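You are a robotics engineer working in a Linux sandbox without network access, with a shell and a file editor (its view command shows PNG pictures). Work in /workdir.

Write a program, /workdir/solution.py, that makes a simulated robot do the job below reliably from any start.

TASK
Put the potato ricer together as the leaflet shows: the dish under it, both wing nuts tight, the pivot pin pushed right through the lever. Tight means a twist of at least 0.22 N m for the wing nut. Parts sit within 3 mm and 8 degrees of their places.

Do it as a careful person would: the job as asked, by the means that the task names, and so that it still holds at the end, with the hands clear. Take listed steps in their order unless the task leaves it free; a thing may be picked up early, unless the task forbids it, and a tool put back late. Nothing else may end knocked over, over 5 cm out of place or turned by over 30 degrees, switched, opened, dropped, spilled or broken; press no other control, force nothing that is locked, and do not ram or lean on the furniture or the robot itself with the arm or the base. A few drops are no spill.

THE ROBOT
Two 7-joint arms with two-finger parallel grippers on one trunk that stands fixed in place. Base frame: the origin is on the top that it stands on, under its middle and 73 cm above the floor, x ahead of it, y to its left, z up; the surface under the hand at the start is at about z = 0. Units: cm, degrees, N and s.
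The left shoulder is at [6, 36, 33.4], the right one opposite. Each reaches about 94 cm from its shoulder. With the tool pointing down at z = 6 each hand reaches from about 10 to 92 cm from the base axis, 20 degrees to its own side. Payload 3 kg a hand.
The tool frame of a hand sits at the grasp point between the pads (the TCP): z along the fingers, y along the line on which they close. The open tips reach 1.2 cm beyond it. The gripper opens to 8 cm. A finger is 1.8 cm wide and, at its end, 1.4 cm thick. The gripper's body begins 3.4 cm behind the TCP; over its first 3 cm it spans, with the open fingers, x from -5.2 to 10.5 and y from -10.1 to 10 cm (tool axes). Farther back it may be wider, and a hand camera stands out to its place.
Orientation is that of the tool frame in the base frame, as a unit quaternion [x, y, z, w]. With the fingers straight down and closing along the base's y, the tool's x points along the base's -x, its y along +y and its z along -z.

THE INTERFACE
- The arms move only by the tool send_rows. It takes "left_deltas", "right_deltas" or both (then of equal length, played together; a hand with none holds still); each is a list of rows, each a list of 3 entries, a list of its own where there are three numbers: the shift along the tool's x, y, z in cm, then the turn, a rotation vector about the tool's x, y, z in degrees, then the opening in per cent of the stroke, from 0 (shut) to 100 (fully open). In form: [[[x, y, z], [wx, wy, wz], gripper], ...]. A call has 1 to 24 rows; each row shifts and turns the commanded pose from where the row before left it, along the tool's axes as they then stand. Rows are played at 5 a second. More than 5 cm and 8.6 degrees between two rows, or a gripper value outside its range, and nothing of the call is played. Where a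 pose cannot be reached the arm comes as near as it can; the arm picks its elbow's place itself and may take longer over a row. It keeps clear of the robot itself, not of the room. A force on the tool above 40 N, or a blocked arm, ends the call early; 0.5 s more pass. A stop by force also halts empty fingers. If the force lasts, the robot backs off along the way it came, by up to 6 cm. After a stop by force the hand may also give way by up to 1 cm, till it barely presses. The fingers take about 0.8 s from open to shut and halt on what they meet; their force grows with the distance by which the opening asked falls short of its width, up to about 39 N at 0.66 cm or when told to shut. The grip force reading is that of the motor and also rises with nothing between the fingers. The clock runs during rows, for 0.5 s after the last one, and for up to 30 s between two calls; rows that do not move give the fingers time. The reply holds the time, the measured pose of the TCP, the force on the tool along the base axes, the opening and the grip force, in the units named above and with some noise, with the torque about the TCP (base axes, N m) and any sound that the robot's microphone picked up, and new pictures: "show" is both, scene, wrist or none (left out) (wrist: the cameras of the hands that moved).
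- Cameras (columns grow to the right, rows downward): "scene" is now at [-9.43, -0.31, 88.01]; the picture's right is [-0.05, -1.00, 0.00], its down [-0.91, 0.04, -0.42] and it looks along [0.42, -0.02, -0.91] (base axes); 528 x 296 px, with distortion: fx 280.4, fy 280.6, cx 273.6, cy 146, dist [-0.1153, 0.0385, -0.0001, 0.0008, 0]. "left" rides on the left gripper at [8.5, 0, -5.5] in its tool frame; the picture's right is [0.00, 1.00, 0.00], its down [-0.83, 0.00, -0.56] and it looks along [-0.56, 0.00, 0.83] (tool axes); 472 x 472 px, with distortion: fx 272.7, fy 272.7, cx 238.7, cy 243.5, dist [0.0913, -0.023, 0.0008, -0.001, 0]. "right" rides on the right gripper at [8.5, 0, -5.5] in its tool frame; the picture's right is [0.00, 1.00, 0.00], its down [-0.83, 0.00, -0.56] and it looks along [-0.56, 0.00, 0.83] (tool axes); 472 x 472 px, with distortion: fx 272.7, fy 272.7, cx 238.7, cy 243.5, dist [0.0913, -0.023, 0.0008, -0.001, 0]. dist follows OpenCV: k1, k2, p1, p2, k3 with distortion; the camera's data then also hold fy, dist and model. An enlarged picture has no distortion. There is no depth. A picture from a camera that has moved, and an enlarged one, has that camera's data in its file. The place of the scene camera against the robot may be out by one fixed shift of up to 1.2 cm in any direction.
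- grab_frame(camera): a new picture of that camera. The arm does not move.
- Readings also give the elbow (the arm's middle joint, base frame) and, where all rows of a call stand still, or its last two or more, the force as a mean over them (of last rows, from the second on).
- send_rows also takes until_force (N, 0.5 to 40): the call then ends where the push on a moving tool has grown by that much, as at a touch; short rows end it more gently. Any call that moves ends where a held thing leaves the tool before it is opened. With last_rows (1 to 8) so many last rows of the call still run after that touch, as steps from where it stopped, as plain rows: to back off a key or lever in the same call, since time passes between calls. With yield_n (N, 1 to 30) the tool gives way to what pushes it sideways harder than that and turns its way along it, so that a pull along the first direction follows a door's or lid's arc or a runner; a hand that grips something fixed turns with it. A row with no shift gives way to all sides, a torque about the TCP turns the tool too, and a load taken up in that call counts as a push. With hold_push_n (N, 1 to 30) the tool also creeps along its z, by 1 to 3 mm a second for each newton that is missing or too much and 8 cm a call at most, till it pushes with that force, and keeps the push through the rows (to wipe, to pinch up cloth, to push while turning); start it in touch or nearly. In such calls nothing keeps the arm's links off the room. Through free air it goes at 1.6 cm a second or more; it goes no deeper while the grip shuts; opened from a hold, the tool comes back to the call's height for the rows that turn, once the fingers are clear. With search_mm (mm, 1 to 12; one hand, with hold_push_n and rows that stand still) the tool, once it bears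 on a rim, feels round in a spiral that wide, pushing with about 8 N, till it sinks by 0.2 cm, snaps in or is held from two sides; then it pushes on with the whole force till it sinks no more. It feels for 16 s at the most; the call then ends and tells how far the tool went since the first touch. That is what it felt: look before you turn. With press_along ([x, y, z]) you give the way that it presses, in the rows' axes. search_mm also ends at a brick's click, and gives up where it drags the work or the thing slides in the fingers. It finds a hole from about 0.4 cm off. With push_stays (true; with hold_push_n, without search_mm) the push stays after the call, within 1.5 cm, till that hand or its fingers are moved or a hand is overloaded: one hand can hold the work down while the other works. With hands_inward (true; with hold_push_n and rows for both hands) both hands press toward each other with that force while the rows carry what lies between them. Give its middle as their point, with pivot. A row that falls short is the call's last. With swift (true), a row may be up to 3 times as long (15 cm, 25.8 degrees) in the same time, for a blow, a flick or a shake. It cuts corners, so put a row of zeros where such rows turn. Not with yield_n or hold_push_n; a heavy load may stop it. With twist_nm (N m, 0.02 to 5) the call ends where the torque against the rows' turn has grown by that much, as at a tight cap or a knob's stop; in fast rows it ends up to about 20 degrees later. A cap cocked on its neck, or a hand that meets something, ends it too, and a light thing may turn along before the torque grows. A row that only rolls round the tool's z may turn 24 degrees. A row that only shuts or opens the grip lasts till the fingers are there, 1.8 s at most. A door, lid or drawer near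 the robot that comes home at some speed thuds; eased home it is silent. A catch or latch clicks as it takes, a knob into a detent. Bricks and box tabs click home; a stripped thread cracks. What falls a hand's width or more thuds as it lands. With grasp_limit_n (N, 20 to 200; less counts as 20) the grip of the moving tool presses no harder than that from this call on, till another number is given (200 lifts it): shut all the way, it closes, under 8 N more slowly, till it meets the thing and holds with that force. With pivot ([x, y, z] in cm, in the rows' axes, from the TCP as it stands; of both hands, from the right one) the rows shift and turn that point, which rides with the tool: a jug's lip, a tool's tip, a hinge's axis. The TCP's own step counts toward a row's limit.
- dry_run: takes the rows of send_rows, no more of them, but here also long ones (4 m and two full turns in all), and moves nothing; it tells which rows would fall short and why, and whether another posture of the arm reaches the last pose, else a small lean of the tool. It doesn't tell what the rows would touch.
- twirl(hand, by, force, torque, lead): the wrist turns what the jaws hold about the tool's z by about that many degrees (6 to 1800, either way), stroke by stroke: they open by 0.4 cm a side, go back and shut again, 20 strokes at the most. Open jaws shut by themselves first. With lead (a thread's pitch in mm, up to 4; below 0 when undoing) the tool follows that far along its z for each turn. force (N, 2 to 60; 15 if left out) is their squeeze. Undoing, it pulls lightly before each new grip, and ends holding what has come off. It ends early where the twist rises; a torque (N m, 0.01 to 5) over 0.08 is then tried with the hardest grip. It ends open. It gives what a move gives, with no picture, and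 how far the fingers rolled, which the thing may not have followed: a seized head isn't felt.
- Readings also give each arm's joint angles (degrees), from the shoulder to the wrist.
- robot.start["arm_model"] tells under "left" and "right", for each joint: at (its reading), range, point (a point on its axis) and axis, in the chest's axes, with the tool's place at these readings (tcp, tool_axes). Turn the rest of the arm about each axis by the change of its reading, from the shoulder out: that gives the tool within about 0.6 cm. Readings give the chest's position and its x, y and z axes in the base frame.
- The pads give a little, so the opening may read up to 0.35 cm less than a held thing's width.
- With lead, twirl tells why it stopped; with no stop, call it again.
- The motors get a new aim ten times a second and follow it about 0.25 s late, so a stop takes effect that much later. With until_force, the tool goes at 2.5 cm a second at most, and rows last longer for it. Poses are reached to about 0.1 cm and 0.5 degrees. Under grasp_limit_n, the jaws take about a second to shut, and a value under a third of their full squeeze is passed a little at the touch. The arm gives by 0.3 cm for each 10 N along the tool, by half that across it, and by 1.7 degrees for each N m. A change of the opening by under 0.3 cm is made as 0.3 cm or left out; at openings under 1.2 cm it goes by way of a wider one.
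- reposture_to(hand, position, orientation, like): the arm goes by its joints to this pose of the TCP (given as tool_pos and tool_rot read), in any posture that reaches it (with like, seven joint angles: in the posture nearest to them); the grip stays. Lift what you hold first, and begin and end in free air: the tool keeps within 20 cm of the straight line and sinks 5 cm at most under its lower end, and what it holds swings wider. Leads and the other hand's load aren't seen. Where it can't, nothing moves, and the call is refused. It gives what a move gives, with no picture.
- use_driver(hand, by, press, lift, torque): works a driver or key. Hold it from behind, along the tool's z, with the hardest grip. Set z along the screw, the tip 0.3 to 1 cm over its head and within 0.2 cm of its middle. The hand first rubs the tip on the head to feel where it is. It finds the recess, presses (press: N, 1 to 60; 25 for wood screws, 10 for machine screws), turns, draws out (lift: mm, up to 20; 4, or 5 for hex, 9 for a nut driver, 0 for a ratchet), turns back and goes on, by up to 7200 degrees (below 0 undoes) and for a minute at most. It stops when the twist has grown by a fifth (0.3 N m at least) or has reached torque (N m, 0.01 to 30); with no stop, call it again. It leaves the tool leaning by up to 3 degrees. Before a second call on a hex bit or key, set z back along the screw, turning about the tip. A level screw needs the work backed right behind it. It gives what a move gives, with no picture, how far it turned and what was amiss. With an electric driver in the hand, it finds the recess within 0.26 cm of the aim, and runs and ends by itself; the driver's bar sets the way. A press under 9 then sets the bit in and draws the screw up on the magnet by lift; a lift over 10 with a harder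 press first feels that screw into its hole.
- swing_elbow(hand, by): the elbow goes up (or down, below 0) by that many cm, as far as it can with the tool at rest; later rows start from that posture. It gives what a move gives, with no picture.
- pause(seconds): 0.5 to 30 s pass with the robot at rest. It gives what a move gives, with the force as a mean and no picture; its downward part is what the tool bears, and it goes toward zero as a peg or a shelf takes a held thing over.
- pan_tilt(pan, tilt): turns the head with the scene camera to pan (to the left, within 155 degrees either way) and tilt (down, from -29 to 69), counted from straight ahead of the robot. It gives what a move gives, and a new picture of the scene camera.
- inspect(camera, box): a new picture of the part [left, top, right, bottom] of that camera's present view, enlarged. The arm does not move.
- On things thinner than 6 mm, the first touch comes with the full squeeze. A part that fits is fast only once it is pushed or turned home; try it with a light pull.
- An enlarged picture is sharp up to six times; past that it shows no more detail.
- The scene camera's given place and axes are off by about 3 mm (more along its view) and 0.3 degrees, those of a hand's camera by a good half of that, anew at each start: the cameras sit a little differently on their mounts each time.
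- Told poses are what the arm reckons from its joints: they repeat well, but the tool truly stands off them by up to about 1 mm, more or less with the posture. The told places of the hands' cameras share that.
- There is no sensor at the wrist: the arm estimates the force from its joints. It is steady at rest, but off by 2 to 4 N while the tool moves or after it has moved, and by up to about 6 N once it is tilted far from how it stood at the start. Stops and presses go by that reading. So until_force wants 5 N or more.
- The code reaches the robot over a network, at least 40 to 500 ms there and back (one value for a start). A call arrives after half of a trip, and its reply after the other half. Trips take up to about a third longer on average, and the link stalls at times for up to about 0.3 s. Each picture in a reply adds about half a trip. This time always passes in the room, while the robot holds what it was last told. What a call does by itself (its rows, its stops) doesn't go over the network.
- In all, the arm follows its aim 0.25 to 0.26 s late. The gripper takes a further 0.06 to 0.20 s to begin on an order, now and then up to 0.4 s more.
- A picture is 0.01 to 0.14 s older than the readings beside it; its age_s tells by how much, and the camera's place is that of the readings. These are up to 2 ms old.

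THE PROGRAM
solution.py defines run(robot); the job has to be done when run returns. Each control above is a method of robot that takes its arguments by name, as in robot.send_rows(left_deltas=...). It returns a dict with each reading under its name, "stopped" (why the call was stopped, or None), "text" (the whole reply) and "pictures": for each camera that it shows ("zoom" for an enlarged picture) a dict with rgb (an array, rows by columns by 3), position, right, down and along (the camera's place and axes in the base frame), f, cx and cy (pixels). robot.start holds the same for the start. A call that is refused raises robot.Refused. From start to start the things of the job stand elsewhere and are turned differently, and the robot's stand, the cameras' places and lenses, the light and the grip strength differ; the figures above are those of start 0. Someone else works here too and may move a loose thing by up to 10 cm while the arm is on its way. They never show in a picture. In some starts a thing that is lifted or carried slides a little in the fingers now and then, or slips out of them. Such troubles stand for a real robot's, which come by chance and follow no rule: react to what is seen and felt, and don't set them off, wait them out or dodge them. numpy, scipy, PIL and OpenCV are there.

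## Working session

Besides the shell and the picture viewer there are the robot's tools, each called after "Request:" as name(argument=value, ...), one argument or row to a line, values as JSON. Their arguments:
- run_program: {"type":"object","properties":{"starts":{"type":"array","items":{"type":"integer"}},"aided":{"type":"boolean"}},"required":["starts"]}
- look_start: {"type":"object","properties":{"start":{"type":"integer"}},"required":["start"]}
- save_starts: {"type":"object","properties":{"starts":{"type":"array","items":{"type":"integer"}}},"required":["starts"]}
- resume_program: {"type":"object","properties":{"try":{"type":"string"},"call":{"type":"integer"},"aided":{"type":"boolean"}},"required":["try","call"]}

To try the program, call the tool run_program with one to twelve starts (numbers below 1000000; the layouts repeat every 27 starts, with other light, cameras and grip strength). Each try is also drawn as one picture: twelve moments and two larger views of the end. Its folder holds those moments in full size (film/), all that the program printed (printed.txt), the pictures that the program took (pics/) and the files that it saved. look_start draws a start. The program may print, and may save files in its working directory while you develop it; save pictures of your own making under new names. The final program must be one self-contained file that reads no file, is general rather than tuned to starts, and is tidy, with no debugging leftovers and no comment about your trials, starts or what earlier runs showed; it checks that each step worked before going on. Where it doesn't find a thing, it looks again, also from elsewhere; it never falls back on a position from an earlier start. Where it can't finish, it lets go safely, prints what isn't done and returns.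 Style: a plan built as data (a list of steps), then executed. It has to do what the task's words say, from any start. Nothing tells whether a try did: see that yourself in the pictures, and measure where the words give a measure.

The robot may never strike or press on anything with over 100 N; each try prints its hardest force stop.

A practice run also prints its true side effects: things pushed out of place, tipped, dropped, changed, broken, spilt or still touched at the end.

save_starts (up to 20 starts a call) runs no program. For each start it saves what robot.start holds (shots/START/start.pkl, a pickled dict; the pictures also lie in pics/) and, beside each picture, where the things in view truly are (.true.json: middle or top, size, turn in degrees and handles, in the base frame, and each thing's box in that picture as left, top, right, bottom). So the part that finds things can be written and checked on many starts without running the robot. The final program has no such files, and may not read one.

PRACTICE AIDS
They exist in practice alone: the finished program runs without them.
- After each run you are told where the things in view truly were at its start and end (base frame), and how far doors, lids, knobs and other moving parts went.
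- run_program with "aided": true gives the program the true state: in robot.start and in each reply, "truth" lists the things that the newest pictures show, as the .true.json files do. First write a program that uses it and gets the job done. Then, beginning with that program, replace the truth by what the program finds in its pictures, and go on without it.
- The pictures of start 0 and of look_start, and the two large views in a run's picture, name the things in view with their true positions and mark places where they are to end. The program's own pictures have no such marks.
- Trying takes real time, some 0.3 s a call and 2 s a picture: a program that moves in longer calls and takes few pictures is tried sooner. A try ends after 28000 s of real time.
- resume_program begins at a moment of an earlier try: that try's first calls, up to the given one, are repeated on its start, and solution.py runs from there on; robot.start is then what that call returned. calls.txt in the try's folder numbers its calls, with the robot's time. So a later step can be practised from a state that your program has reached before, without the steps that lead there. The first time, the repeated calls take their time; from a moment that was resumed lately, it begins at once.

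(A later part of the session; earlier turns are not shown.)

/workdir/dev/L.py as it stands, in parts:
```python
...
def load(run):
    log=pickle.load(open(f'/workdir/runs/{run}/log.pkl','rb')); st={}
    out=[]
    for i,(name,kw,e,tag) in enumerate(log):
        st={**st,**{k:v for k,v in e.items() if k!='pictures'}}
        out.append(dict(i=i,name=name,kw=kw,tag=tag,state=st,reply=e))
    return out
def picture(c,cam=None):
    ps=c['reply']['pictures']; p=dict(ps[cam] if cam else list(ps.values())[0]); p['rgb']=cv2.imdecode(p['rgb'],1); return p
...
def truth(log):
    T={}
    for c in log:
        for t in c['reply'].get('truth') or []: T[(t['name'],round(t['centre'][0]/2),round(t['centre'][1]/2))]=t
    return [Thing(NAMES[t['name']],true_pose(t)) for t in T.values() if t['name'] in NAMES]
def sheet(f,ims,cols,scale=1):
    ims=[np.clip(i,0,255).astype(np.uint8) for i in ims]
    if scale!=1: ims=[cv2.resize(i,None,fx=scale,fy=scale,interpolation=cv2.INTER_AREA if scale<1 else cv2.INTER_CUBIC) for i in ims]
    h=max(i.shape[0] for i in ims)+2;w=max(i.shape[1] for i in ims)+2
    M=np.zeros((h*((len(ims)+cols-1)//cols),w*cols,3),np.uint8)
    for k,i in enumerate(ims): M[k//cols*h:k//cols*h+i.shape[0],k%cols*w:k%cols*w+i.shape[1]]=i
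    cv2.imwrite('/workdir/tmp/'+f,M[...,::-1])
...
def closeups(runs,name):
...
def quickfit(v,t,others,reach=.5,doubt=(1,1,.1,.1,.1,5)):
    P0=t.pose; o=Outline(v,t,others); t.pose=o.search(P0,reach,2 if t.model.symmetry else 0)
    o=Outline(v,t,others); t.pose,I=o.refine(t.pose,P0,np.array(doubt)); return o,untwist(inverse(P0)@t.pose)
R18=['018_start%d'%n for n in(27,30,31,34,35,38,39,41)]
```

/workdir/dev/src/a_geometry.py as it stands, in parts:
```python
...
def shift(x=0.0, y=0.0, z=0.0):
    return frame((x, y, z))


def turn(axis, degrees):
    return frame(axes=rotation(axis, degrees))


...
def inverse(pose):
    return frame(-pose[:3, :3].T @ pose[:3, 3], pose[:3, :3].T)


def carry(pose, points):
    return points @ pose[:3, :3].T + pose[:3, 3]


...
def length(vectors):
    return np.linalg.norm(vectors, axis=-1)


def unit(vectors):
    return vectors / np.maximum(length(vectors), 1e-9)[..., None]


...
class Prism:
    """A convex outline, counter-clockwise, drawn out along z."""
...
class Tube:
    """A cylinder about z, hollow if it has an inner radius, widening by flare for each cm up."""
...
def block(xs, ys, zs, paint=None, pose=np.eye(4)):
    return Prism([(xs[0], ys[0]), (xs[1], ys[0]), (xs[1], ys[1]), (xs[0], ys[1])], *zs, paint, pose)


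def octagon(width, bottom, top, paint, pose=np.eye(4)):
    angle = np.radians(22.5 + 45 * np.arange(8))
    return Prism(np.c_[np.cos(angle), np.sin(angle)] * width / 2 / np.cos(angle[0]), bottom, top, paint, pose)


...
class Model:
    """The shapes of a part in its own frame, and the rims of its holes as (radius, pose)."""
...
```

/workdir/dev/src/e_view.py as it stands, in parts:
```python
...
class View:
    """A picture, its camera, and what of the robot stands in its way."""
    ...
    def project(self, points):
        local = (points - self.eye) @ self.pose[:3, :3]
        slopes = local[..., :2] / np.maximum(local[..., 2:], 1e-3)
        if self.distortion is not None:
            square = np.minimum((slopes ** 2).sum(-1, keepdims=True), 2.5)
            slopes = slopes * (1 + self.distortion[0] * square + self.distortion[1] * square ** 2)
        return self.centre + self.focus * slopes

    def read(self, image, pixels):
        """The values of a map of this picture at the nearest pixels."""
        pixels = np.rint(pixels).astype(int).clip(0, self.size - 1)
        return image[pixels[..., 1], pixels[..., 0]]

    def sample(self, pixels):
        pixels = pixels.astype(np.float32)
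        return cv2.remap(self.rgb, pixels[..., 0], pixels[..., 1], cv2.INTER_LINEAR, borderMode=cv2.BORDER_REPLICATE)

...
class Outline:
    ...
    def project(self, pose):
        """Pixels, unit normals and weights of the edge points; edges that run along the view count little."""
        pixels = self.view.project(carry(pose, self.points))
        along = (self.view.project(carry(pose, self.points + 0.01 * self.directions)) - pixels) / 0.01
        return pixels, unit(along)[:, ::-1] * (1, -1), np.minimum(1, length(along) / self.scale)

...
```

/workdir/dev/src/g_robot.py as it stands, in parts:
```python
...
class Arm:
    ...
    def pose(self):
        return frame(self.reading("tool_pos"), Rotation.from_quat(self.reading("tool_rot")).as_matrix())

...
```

View /workdir/tmp/a.png

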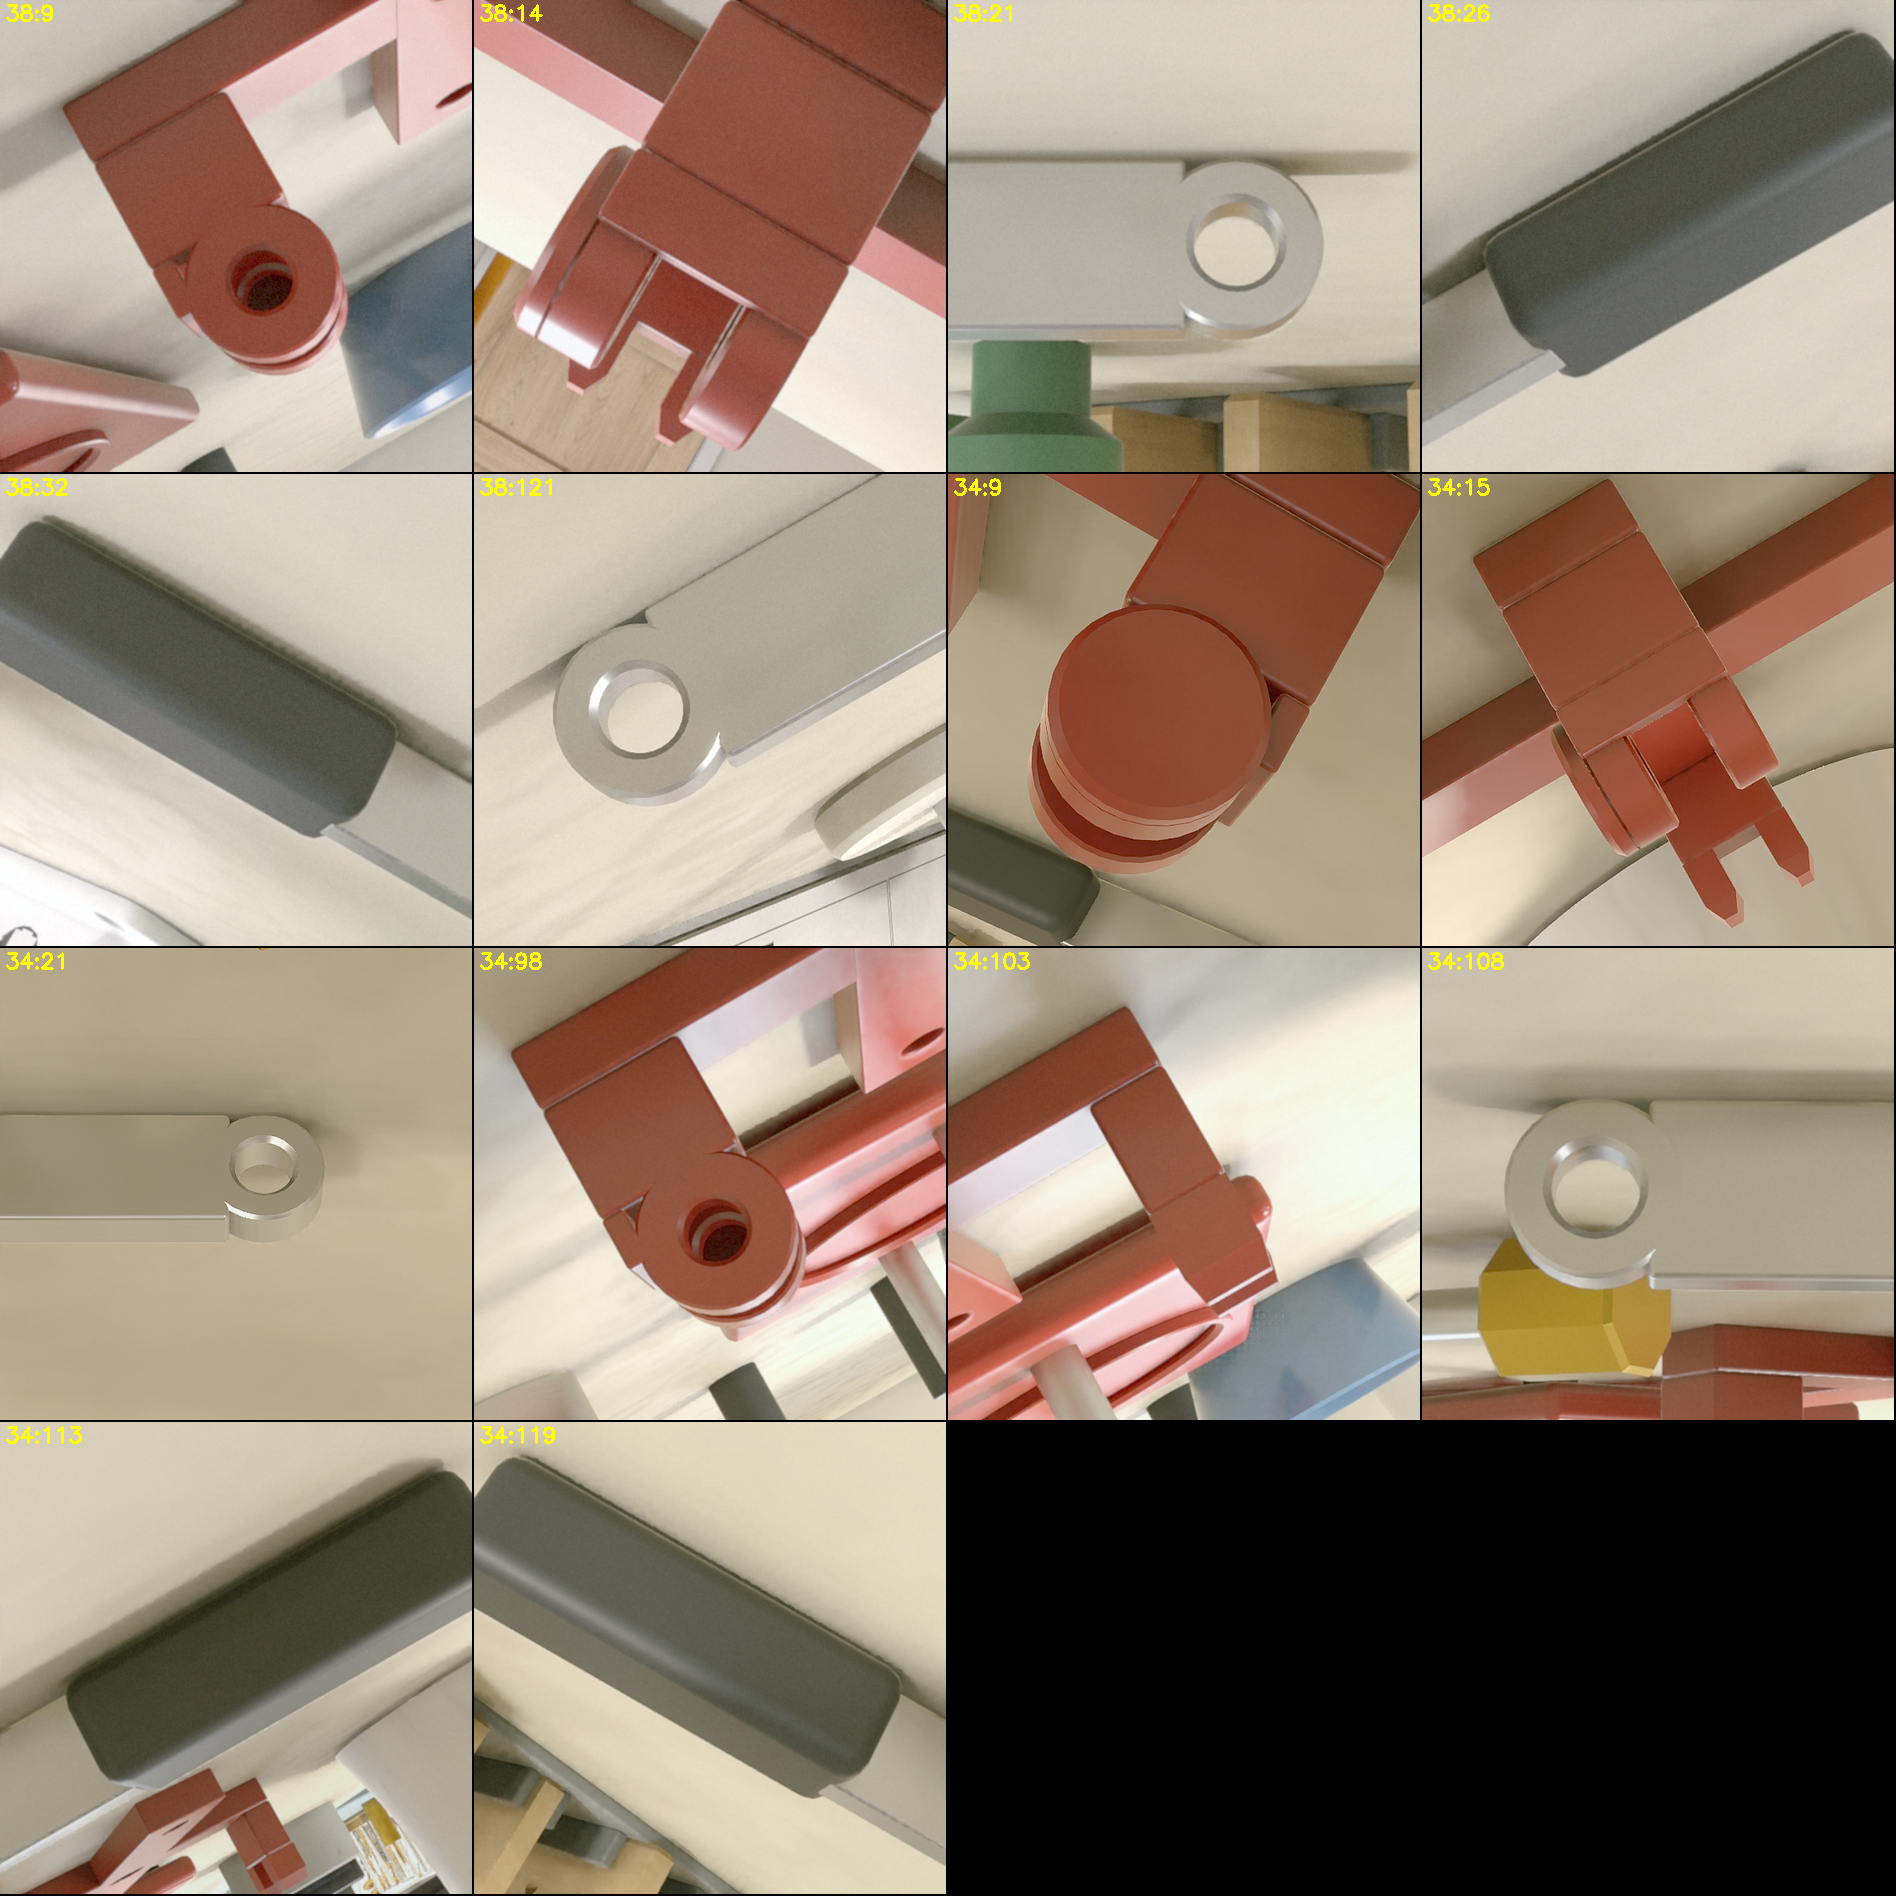

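```bash
cd /workdir; cat >> dev/L.py <<'E'
def rect(v,P,o,a,b,ar,br,s=100,gam=.6,step=.5):
    """ortho picture of plane o+a*i+b*j (part frame P)"""
    A=np.arange(ar[0],ar[1],1/s);B=np.arange(br[1],br[0],-1/s)
    pts=np.array(o,float)+A[None,:,None]*np.array(a)+B[:,None,None]*np.array(b)
    im=(255*(v.sample(v.project(carry(P,pts)))/255).clip(0,1)**gam).astype(np.uint8).copy(); ov=im.copy()
    for x in np.arange(np.ceil(ar[0]/step)*step,ar[1],step):
        c=int(round((x-ar[0])*s)); cv2.line(ov,(c,0),(c,len(B)),(0,255,255),1); cv2.putText(im,'%g'%x,(c+2,12),0,.4,(0,0,255),1);cv2.putText(ov,'%g'%x,(c+2,12),0,.4,(0,0,255),1)
    for y in np.arange(np.ceil(br[0]/step)*step,br[1],step):
        c=int(round((br[1]-y)*s)); cv2.line(ov,(0,c),(len(A),c),(0,255,255),1); cv2.putText(im,'%g'%y,(2,c-2),0,.4,(0,0,255),1);cv2.putText(ov,'%g'%y,(2,c-2),0,.4,(0,0,255),1)
    return cv2.addWeighted(im,.7,ov,.3,0)
def shot(run,i,name):
    log=load(run); T=truth(log); v=View(picture(log[i])); 
    ts=[t for t in T if t.name==name]; t=min(ts,key=lambda t:length(v.project(t.pose[:3,3])-236)); return v,t
E
cat > tmp/v1.py <<'E'
exec(open('/workdir/dev/L.py').read())
ims=[]
for run,i,o,a,ar,br in [('020_start38',9,(1.15,0,0),Y,(2.5,7.5),(-.5,5.5)),('020_start34',98,(1.15,0,0),Y,(2.5,7.5),(-.5,5.5)),('020_start34',9,(-1.45,0,0),Y,(2.5,7.5),(-.5,5.5)),
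   ('020_start38',14,(0,6.2,0),X,(-2.5,2.5),(-.5,5.5)),('020_start34',15,(0,6.2,0),X,(-2.5,2.5),(-.5,5.5)),('020_start34',103,(1.15,0,0),Y,(-7.5,-2.5),(-.5,5.5))]:
    v,t=shot(run,i,'bridge'); ims.append(rect(v,t.pose,o,a,Z,ar,br,120))
sheet('a.png',ims,3)
E
python3 tmp/v1.py
```

```text
(no output)
```

View /workdir/tmp/a.png

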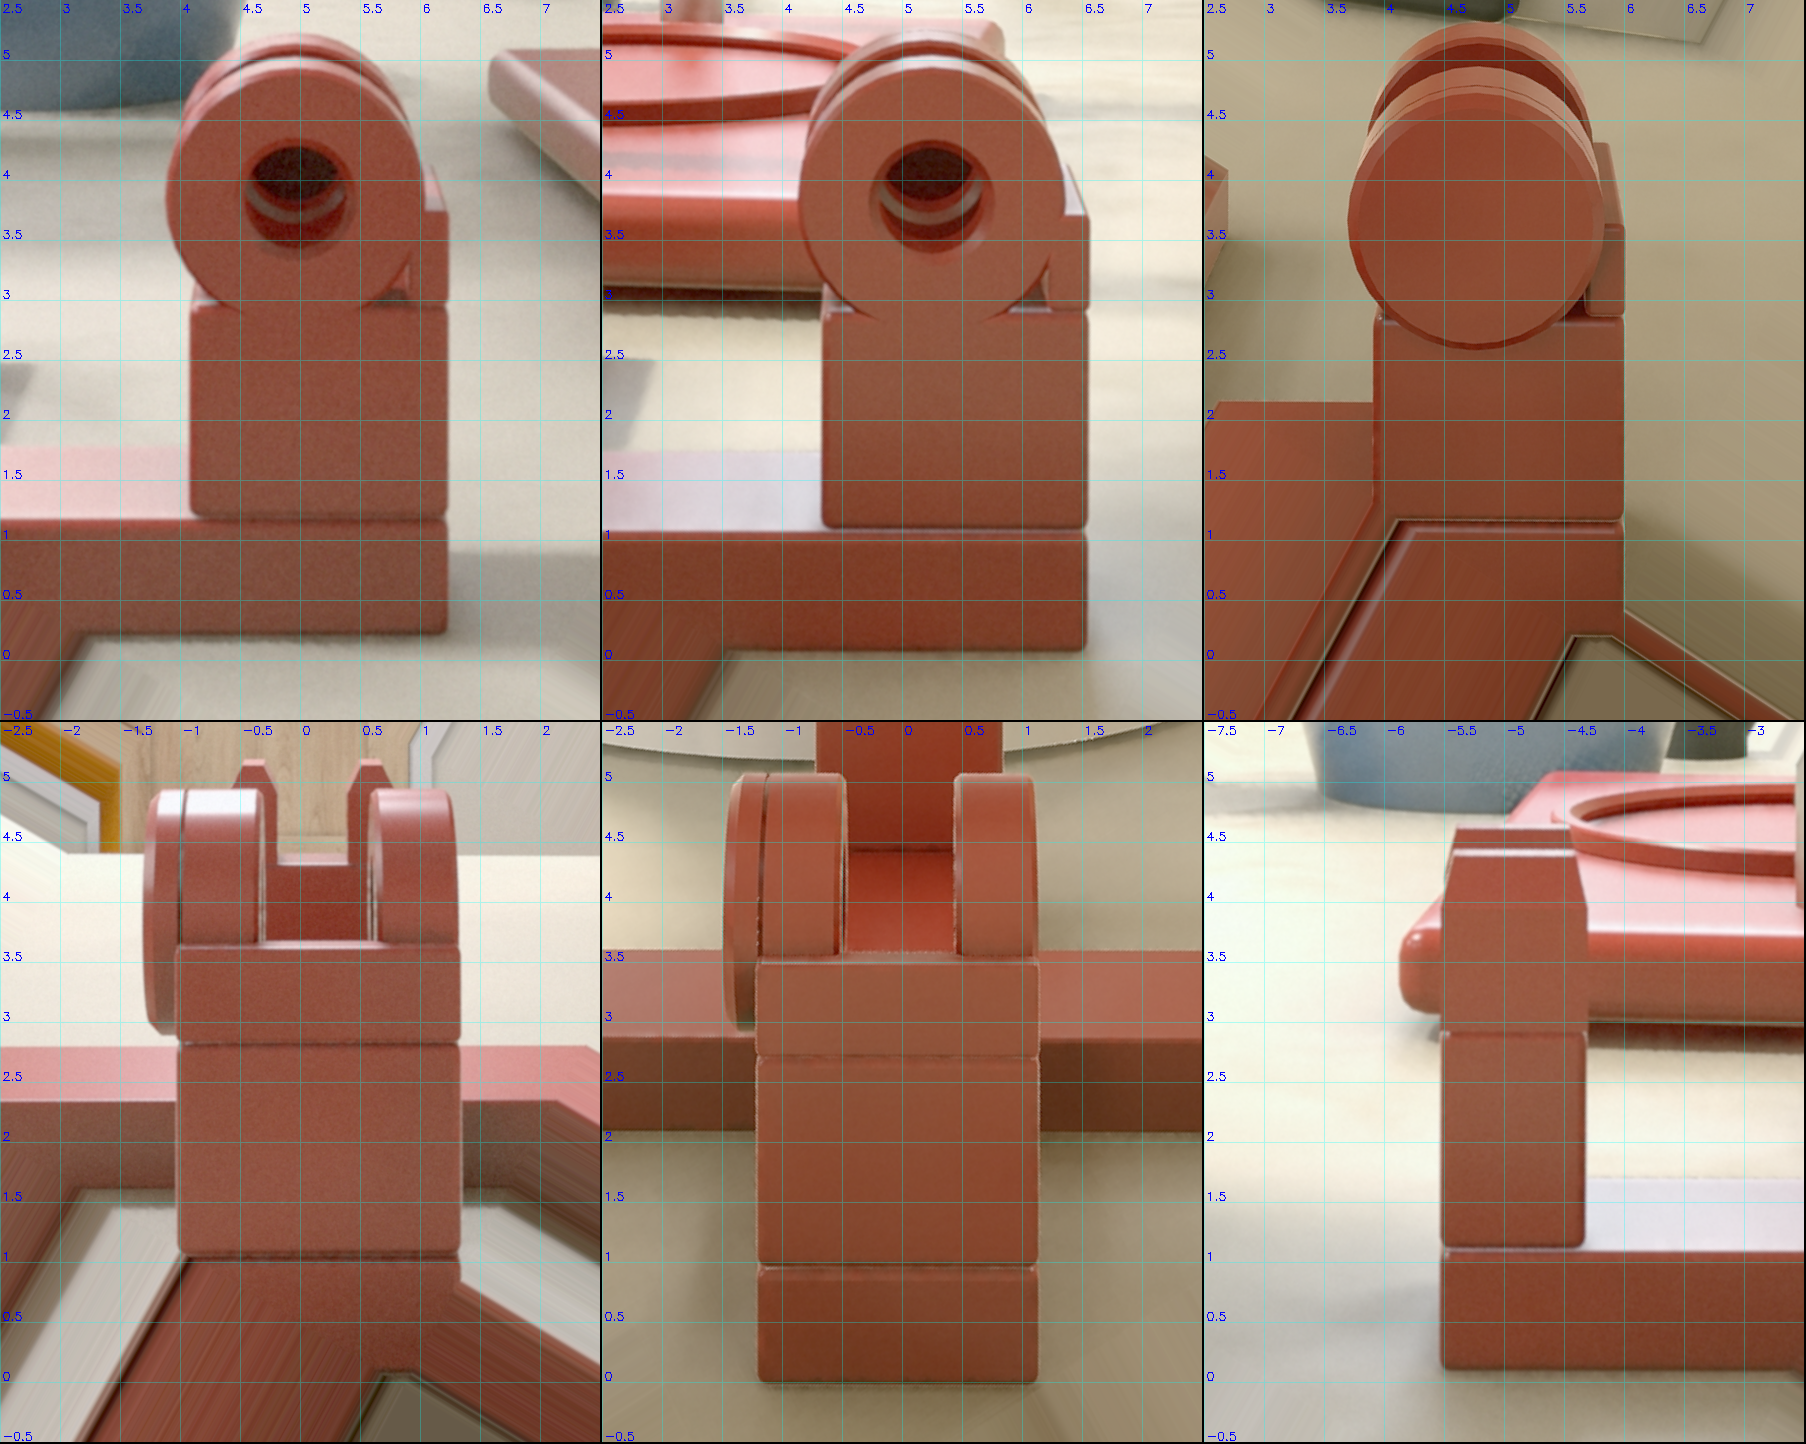

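```bash
cd /workdir; cat > tmp/v1.py <<'E'
exec(open('/workdir/dev/L.py').read())
ims=[]
for run in ('020_start38','020_start34'):
  for c in load(run):
    if c['name']=='inspect' and c['tag'] in('nut','pin','plunger','stand','dish','sieve','barrel','spacer','cradle'):
        im=(255*(picture(c)['rgb']/255)**.7).astype(np.uint8).copy()[::-1,::-1].copy(); cv2.putText(im,f"{run[-2:]}:{c['i']}",(5,30),0,1.1,(255,0,0),2); ims.append(im)
sheet('a.png',ims,6,.66)
E
python3 tmp/v1.py
```

```text
(no output)
```

View /workdir/tmp/a.png

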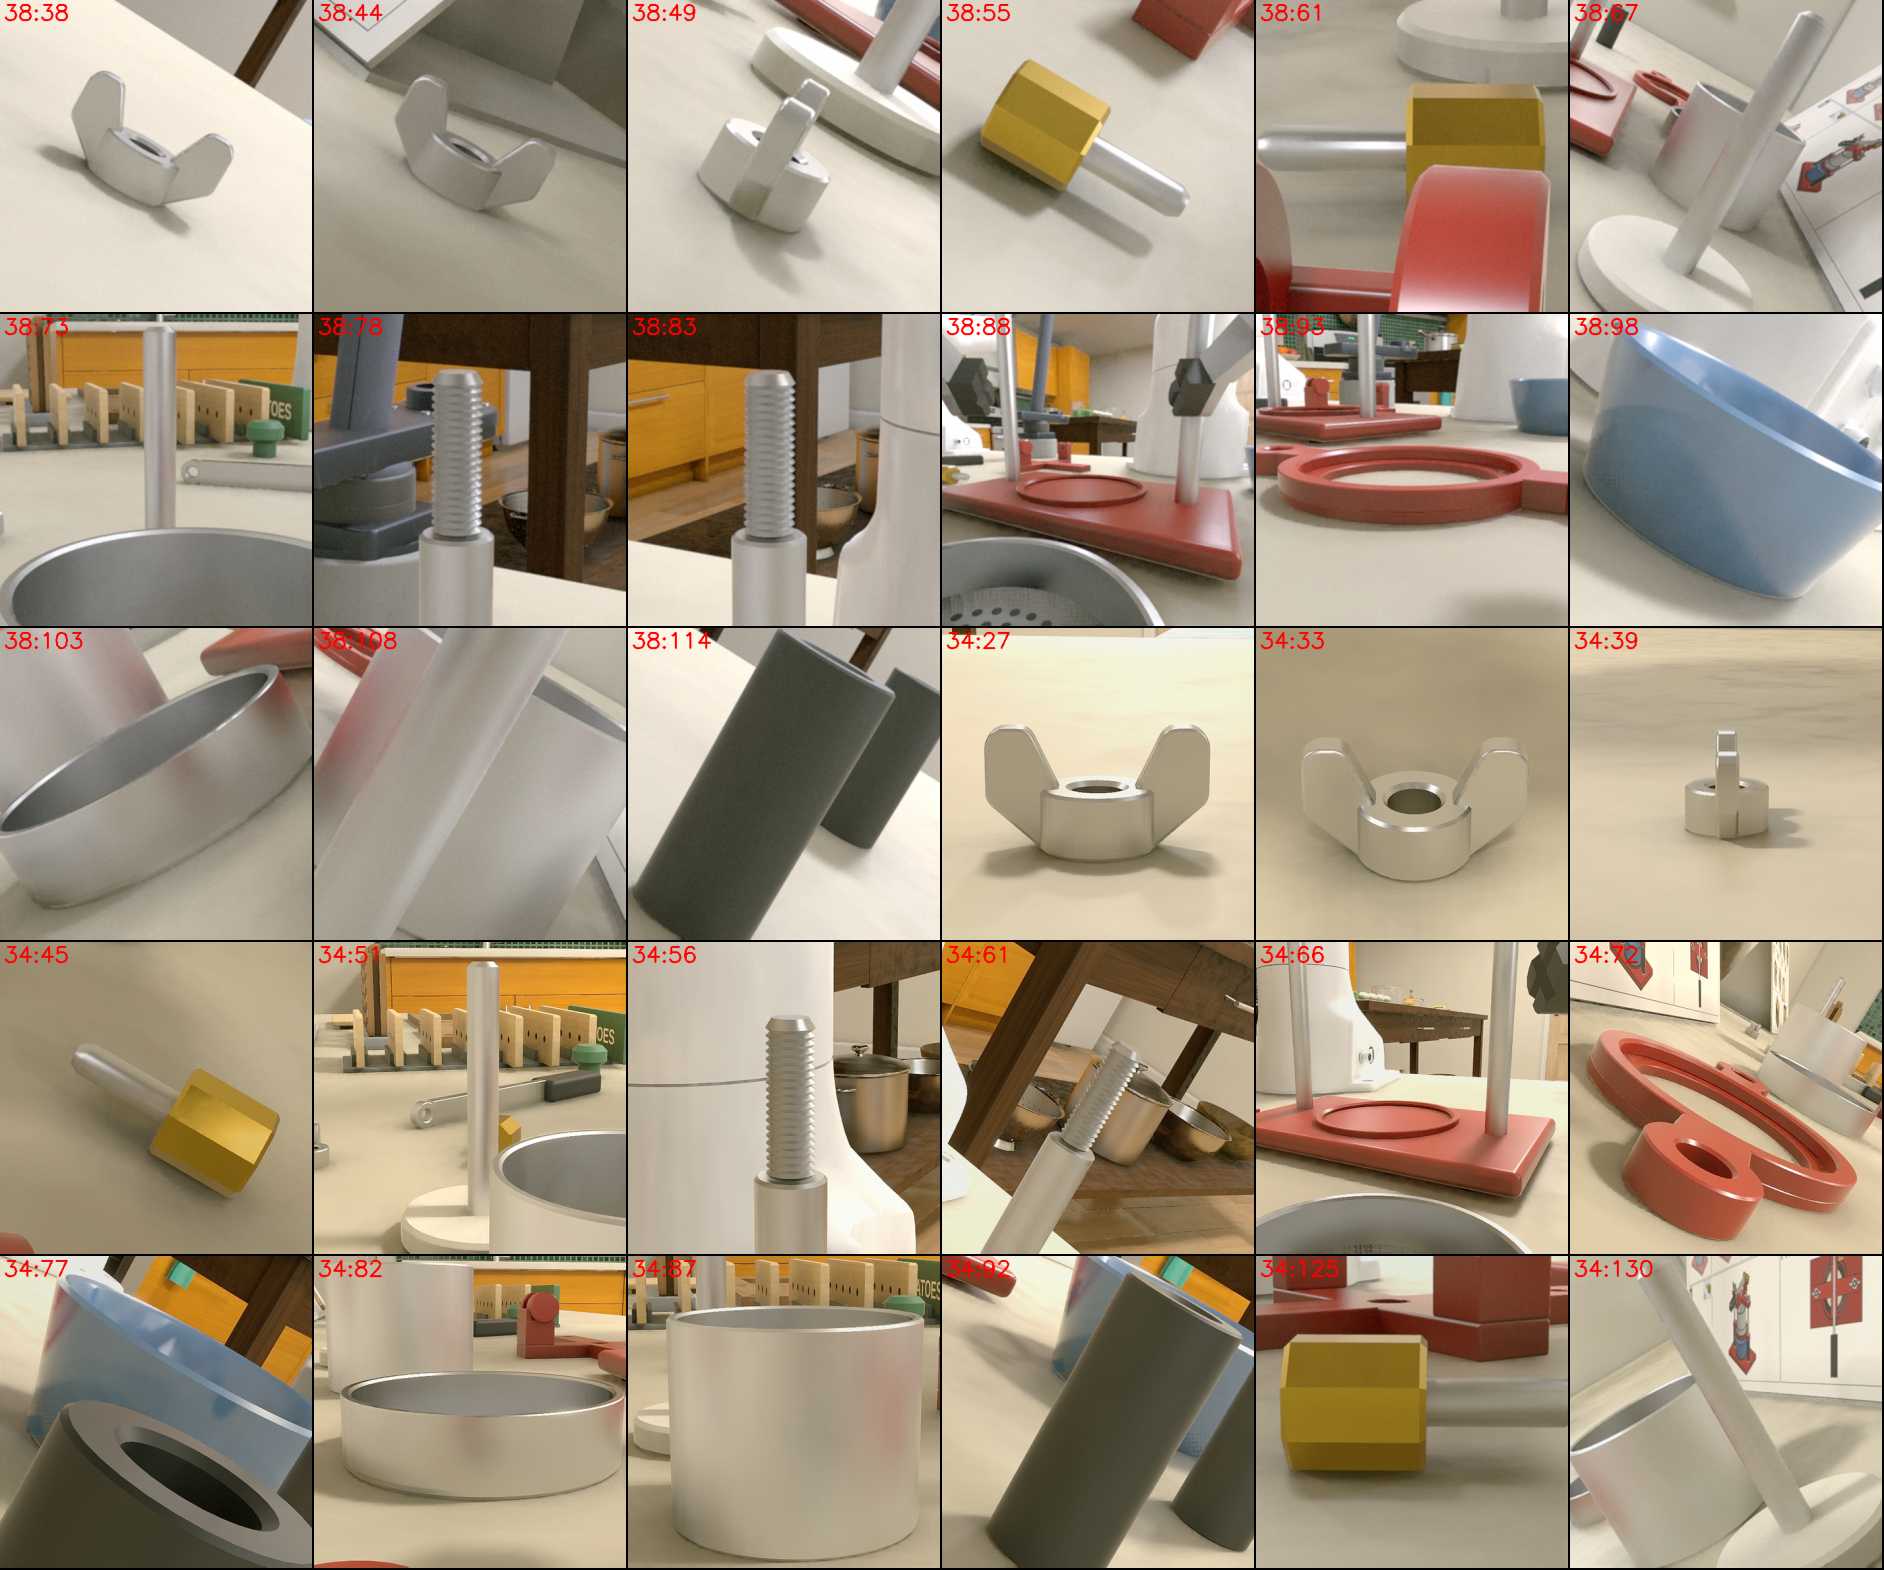

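```bash
cd /workdir; cat > tmp/v1.py <<'E'
exec(open('/workdir/dev/L.py').read())
ims=[]
for run,i,n,o,a,b,ar,br,s in [('020_start34',27,'nut',(0,.2,0),X,Z,(-2.5,2.5),(-.5,2.5),120),('020_start34',39,'nut',(0,0,0),Y,Z,(-2.5,2.5),(-.5,2.5),120),
   ('020_start38',55,'pin',(0,0,1),X,np.array([0,-.5,.866]),(-2.7,2.5),(-1.5,1.5),115),
   ('020_start38',21,'lever',(-.4,0,0),Y,Z,(6,11),(-.5,2.5),120),('020_start34',108,'lever',(.4,0,0),Y,Z,(6,11),(-.5,2.5),120),('020_start34',113,'lever',(1.2,0,0),Y,Z,(-11,-2),(-.5,2.5),66),
   ('020_start34',56,'stand',(7,0,0),None,Z,(-2.5,2.5),(15.5,18.8),120),('020_start34',51,'plunger',(0,0,0),Y,Z,(-2.5,2.5),(8.5,11.5),120),('020_start38',67,'plunger',(0,0,0),Y,Z,(-4,4),(-1.5,2.5),75)]:
    v,t=shot(run,i,n)
    if a is None: e=carry(inverse(t.pose),v.eye)-o; a=unit(np.cross(Z,e))
    ims.append(rect(v,t.pose,o,a,b,ar,br,s))
sheet('a.png',ims,3)
E
python3 tmp/v1.py
```

```text
(no output)
```

View /workdir/tmp/a.png

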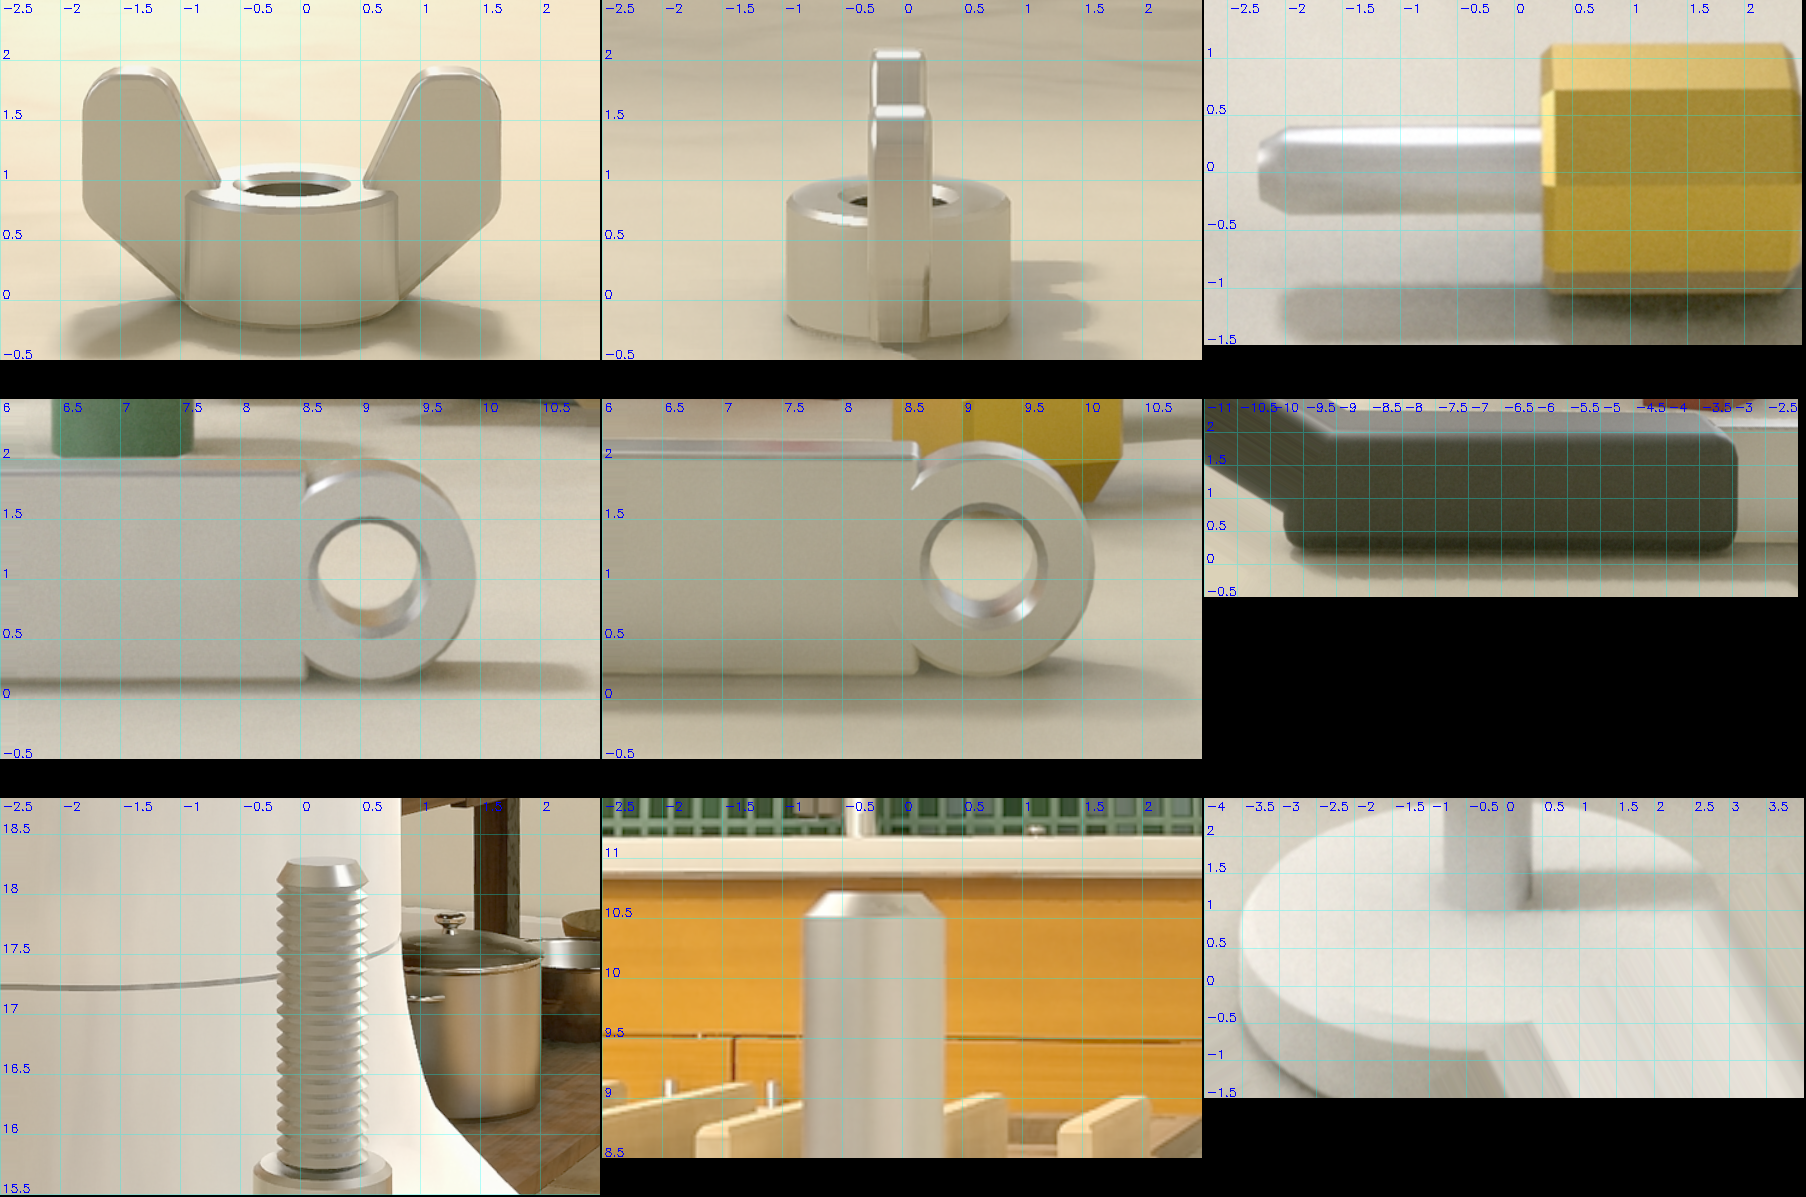

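```bash
cd /workdir; cat > dev/src/b_models.py <<'E'


# ---------------------------------------------------------------- the kit

POST = 7.0
SHOULDER_HEIGHT = 15.8
STUD_HEIGHT = 18.4
POSTS = [shift(-POST), shift(POST)]
ALONG_X = turn(Y, 90)
PIVOT = shift(0, 5.0, 3.7)
LEVER_EYE = shift(0, 9.05, 0.9)
WING = [(0.62, 1), (0.9, 0), (1.8, 0.75), (1.8, 1.7), (1.55, 2), (1.15, 2)]

MODELS = {
    "stand": Model(
        [block((-9.5, 9.5), (-5.75, 5.75), (0, 1.5), "red"), Tube(3.9, 4.3, 1.5, 1.9, "red")]
        + [Tube(0, 0.6, 1.5, SHOULDER_HEIGHT, "steel", post) for post in POSTS]
        + [Tube(0, 0.37, SHOULDER_HEIGHT, STUD_HEIGHT - 0.1, "steel", post) for post in POSTS], symmetry=2),
    "dish": Model([Tube(3.6, 3.85, 0, 4.3, "blue", flare=0.267), Tube(0, 3.8, 0, 0.4, "blue")], symmetry=0),
    "spacer": Model([Tube(0.68, 1.18, 0, 5.5, "black")], symmetry=0),
    "cradle": Model(
        [Tube(4.1, 4.8, 0, 1, "red"), Tube(3.4, 4.2, 0, 0.3, "red")]
        + [Tube(0.68, 1.4, 0, 1, "red", post) for post in POSTS]
        + [block(xs, (-0.8, 0.8), (0, 1), "red") for xs in ((-6, -4.6), (4.6, 6))], symmetry=2),
    "sieve": Model([Tube(3.7, 4.0, 0, 2, "steel"), Tube(0, 3.9, 0, 0.3, "steel")], symmetry=0),
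    "barrel": Model([Tube(3.35, 3.65, 0, 6, "steel")], symmetry=0),
    "plunger": Model([Tube(0, 3.25, 0, 1, "white"), Tube(0, 0.6, 1, 10.7, "steel"),
                      Tube(0, 0.38, 10.7, 10.9, "steel")], symmetry=0),
    "bridge": Model(
        [block((-8.5, 8.5), (-1.3, 1.3), (0, 1), "red"), block((-1.17, 1.17), (-5.7, 6.3), (0, 1), "red"),
         block((-1.17, 1.17), (-5.7, -4.5), (1, 2.8), "red"), block((-1.17, 1.17), (4.1, 6.3), (1, 2.8), "red"),
         block((-1.17, 1.17), (5.97, 6.3), (2.8, 3.6), "red"),
         Tube(0.45, 1.1, 0.45, 1.17, "red", PIVOT @ ALONG_X), Tube(0, 1.1, -1.45, -0.45, "red", PIVOT @ ALONG_X)]
        + [block(xs, (-5.7, -4.5), (2.8, 4.1), "red") for xs in ((-1.17, -0.45), (0.45, 1.17))],
        [(0.68, shift(z=1))] + [(0.48, post @ shift(z=1)) for post in POSTS]),
    "nut": Model([Tube(0.43, 0.92, 0, 1, "steel")]
                 + [Prism(WING, -0.24, 0.24, "steel", turn(Z, yaw) @ turn(X, 90)) for yaw in (0, 180)], symmetry=2),
    "lever": Model([block((-1.2, 1.2), (-9.85, -3.3), (0, 1.8), "black"),
                    block((-0.4, 0.4), (-3.3, 8.5), (0, 1.8), "steel"),
                    Tube(0.45, 0.9, -0.4, 0.4, "steel", LEVER_EYE @ ALONG_X)]),
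    "pin": Model([octagon(2, 0, 2.2, "brass", shift(z=1) @ ALONG_X),
                  Tube(0, 0.385, -2.3, 0, "steel", shift(z=1) @ ALONG_X)]),
    "leaflet": Model([block((-21, 21), (0, 30.5), (0, 0.3), "white", turn(X, 60))]),
}
E
cat > tmp/v2.py <<'E'
exec(open('/workdir/dev/L.py').read())
import matplotlib
E
python3 tmp/v2.py; cat > tmp/v2.py <<'E'
exec(open('/workdir/dev/L.py').read())
# mean edge strength over (r,z) for round features, after pose fit
def rz(name,centre,rr,zr,s=200):
    R=np.arange(*rr,1/s);Zs=np.arange(zr[1],zr[0],-1/s); acc=np.zeros((len(Zs),len(R)));n=0
    for v,t,o in closeups(R18,name):
        quickfit(v,t,o)
        g=cv2.GaussianBlur(v.rgb,(0,0),.7); gx=cv2.Sobel(g,-1,1,0); gy=cv2.Sobel(g,-1,0,1)
        for a in np.radians(np.arange(0,360,15)):
            e=np.array([np.cos(a),np.sin(a),0]); P=np.array(centre)+R[None,:,None]*e+Zs[:,None,None]*Z
            p=v.project(carry(t.pose,P)).astype(np.float32); tg=unit(v.project(carry(t.pose,P[0,0]+.01*np.cross(Z,e)))-v.project(carry(t.pose,P[0,0])))
            d=length(cv2.remap(gx*tg[1]-gy*tg[0],p[...,0],p[...,1],1)); acc+=d/(d+40);n+=1
    acc/=n; im=cv2.applyColorMap((255*(acc-acc.min())/np.ptp(acc)).astype(np.uint8),cv2.COLORMAP_JET)[...,::-1].copy()
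    for x in np.arange(np.ceil(rr[0]*5)/5,rr[1],.2): c=int(round((x-rr[0])*s)); cv2.line(im,(c,0),(c,len(Zs)),(90,90,90),1); cv2.putText(im,'%.1f'%x,(c+1,12),0,.38,(255,255,255),1)
    for y in np.arange(np.ceil(zr[0]*5)/5,zr[1],.2): c=int(round((zr[1]-y)*s)); cv2.line(im,(0,c),(len(R),c),(90,90,90),1); cv2.putText(im,'%.1f'%y,(1,c-2),0,.38,(255,255,255),1)
    cv2.putText(im,name,(30,len(Zs)-8),0,.7,(255,255,255),2)
    return im
ims=[rz('stand',(0,0,0),(3.2,5),(1,2.6)),rz('dish',(0,0,0),(3.9,5.7),(3.4,5)),rz('dish',(0,0,0),(2.7,4.5),(-.4,1.2)),rz('spacer',(0,0,0),(0,1.8),(4.6,6.2)),rz('cradle',(0,0,0),(3.2,5),(-.3,1.3)),
 rz('cradle',(7,0,0),(0,1.8),(-.3,1.3)),rz('sieve',(0,0,0),(2.8,4.6),(1.2,2.8)),rz('sieve',(0,0,0),(2.8,4.6),(-.4,1.2)),rz('barrel',(0,0,0),(2.6,4.4),(5.2,6.8)),rz('barrel',(0,0,0),(2.6,4.4),(-.4,1.2)),rz('plunger',(0,0,0),(2.4,4.2),(-.2,1.4)),rz('plunger',(0,0,0),(0,1.8),(9.9,11.5)),
 rz('bridge',(0,0,0),(0,1.8),(-.2,1.4)),rz('bridge',(7,0,0),(0,1.8),(-.2,1.4)),rz('nut',(0,0,0),(0,1.8),(-.2,1.4))]
sheet('a.png',ims,5)
E
time python3 tmp/v2.py
```

```text
Traceback (most recent call last):
  File "/workdir/tmp/v2.py", line 2, in <module>
    import matplotlib
ModuleNotFoundError: No module named 'matplotlib'

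real	1m42.456s
user	1m58.001s
sys	0m15.830s
```

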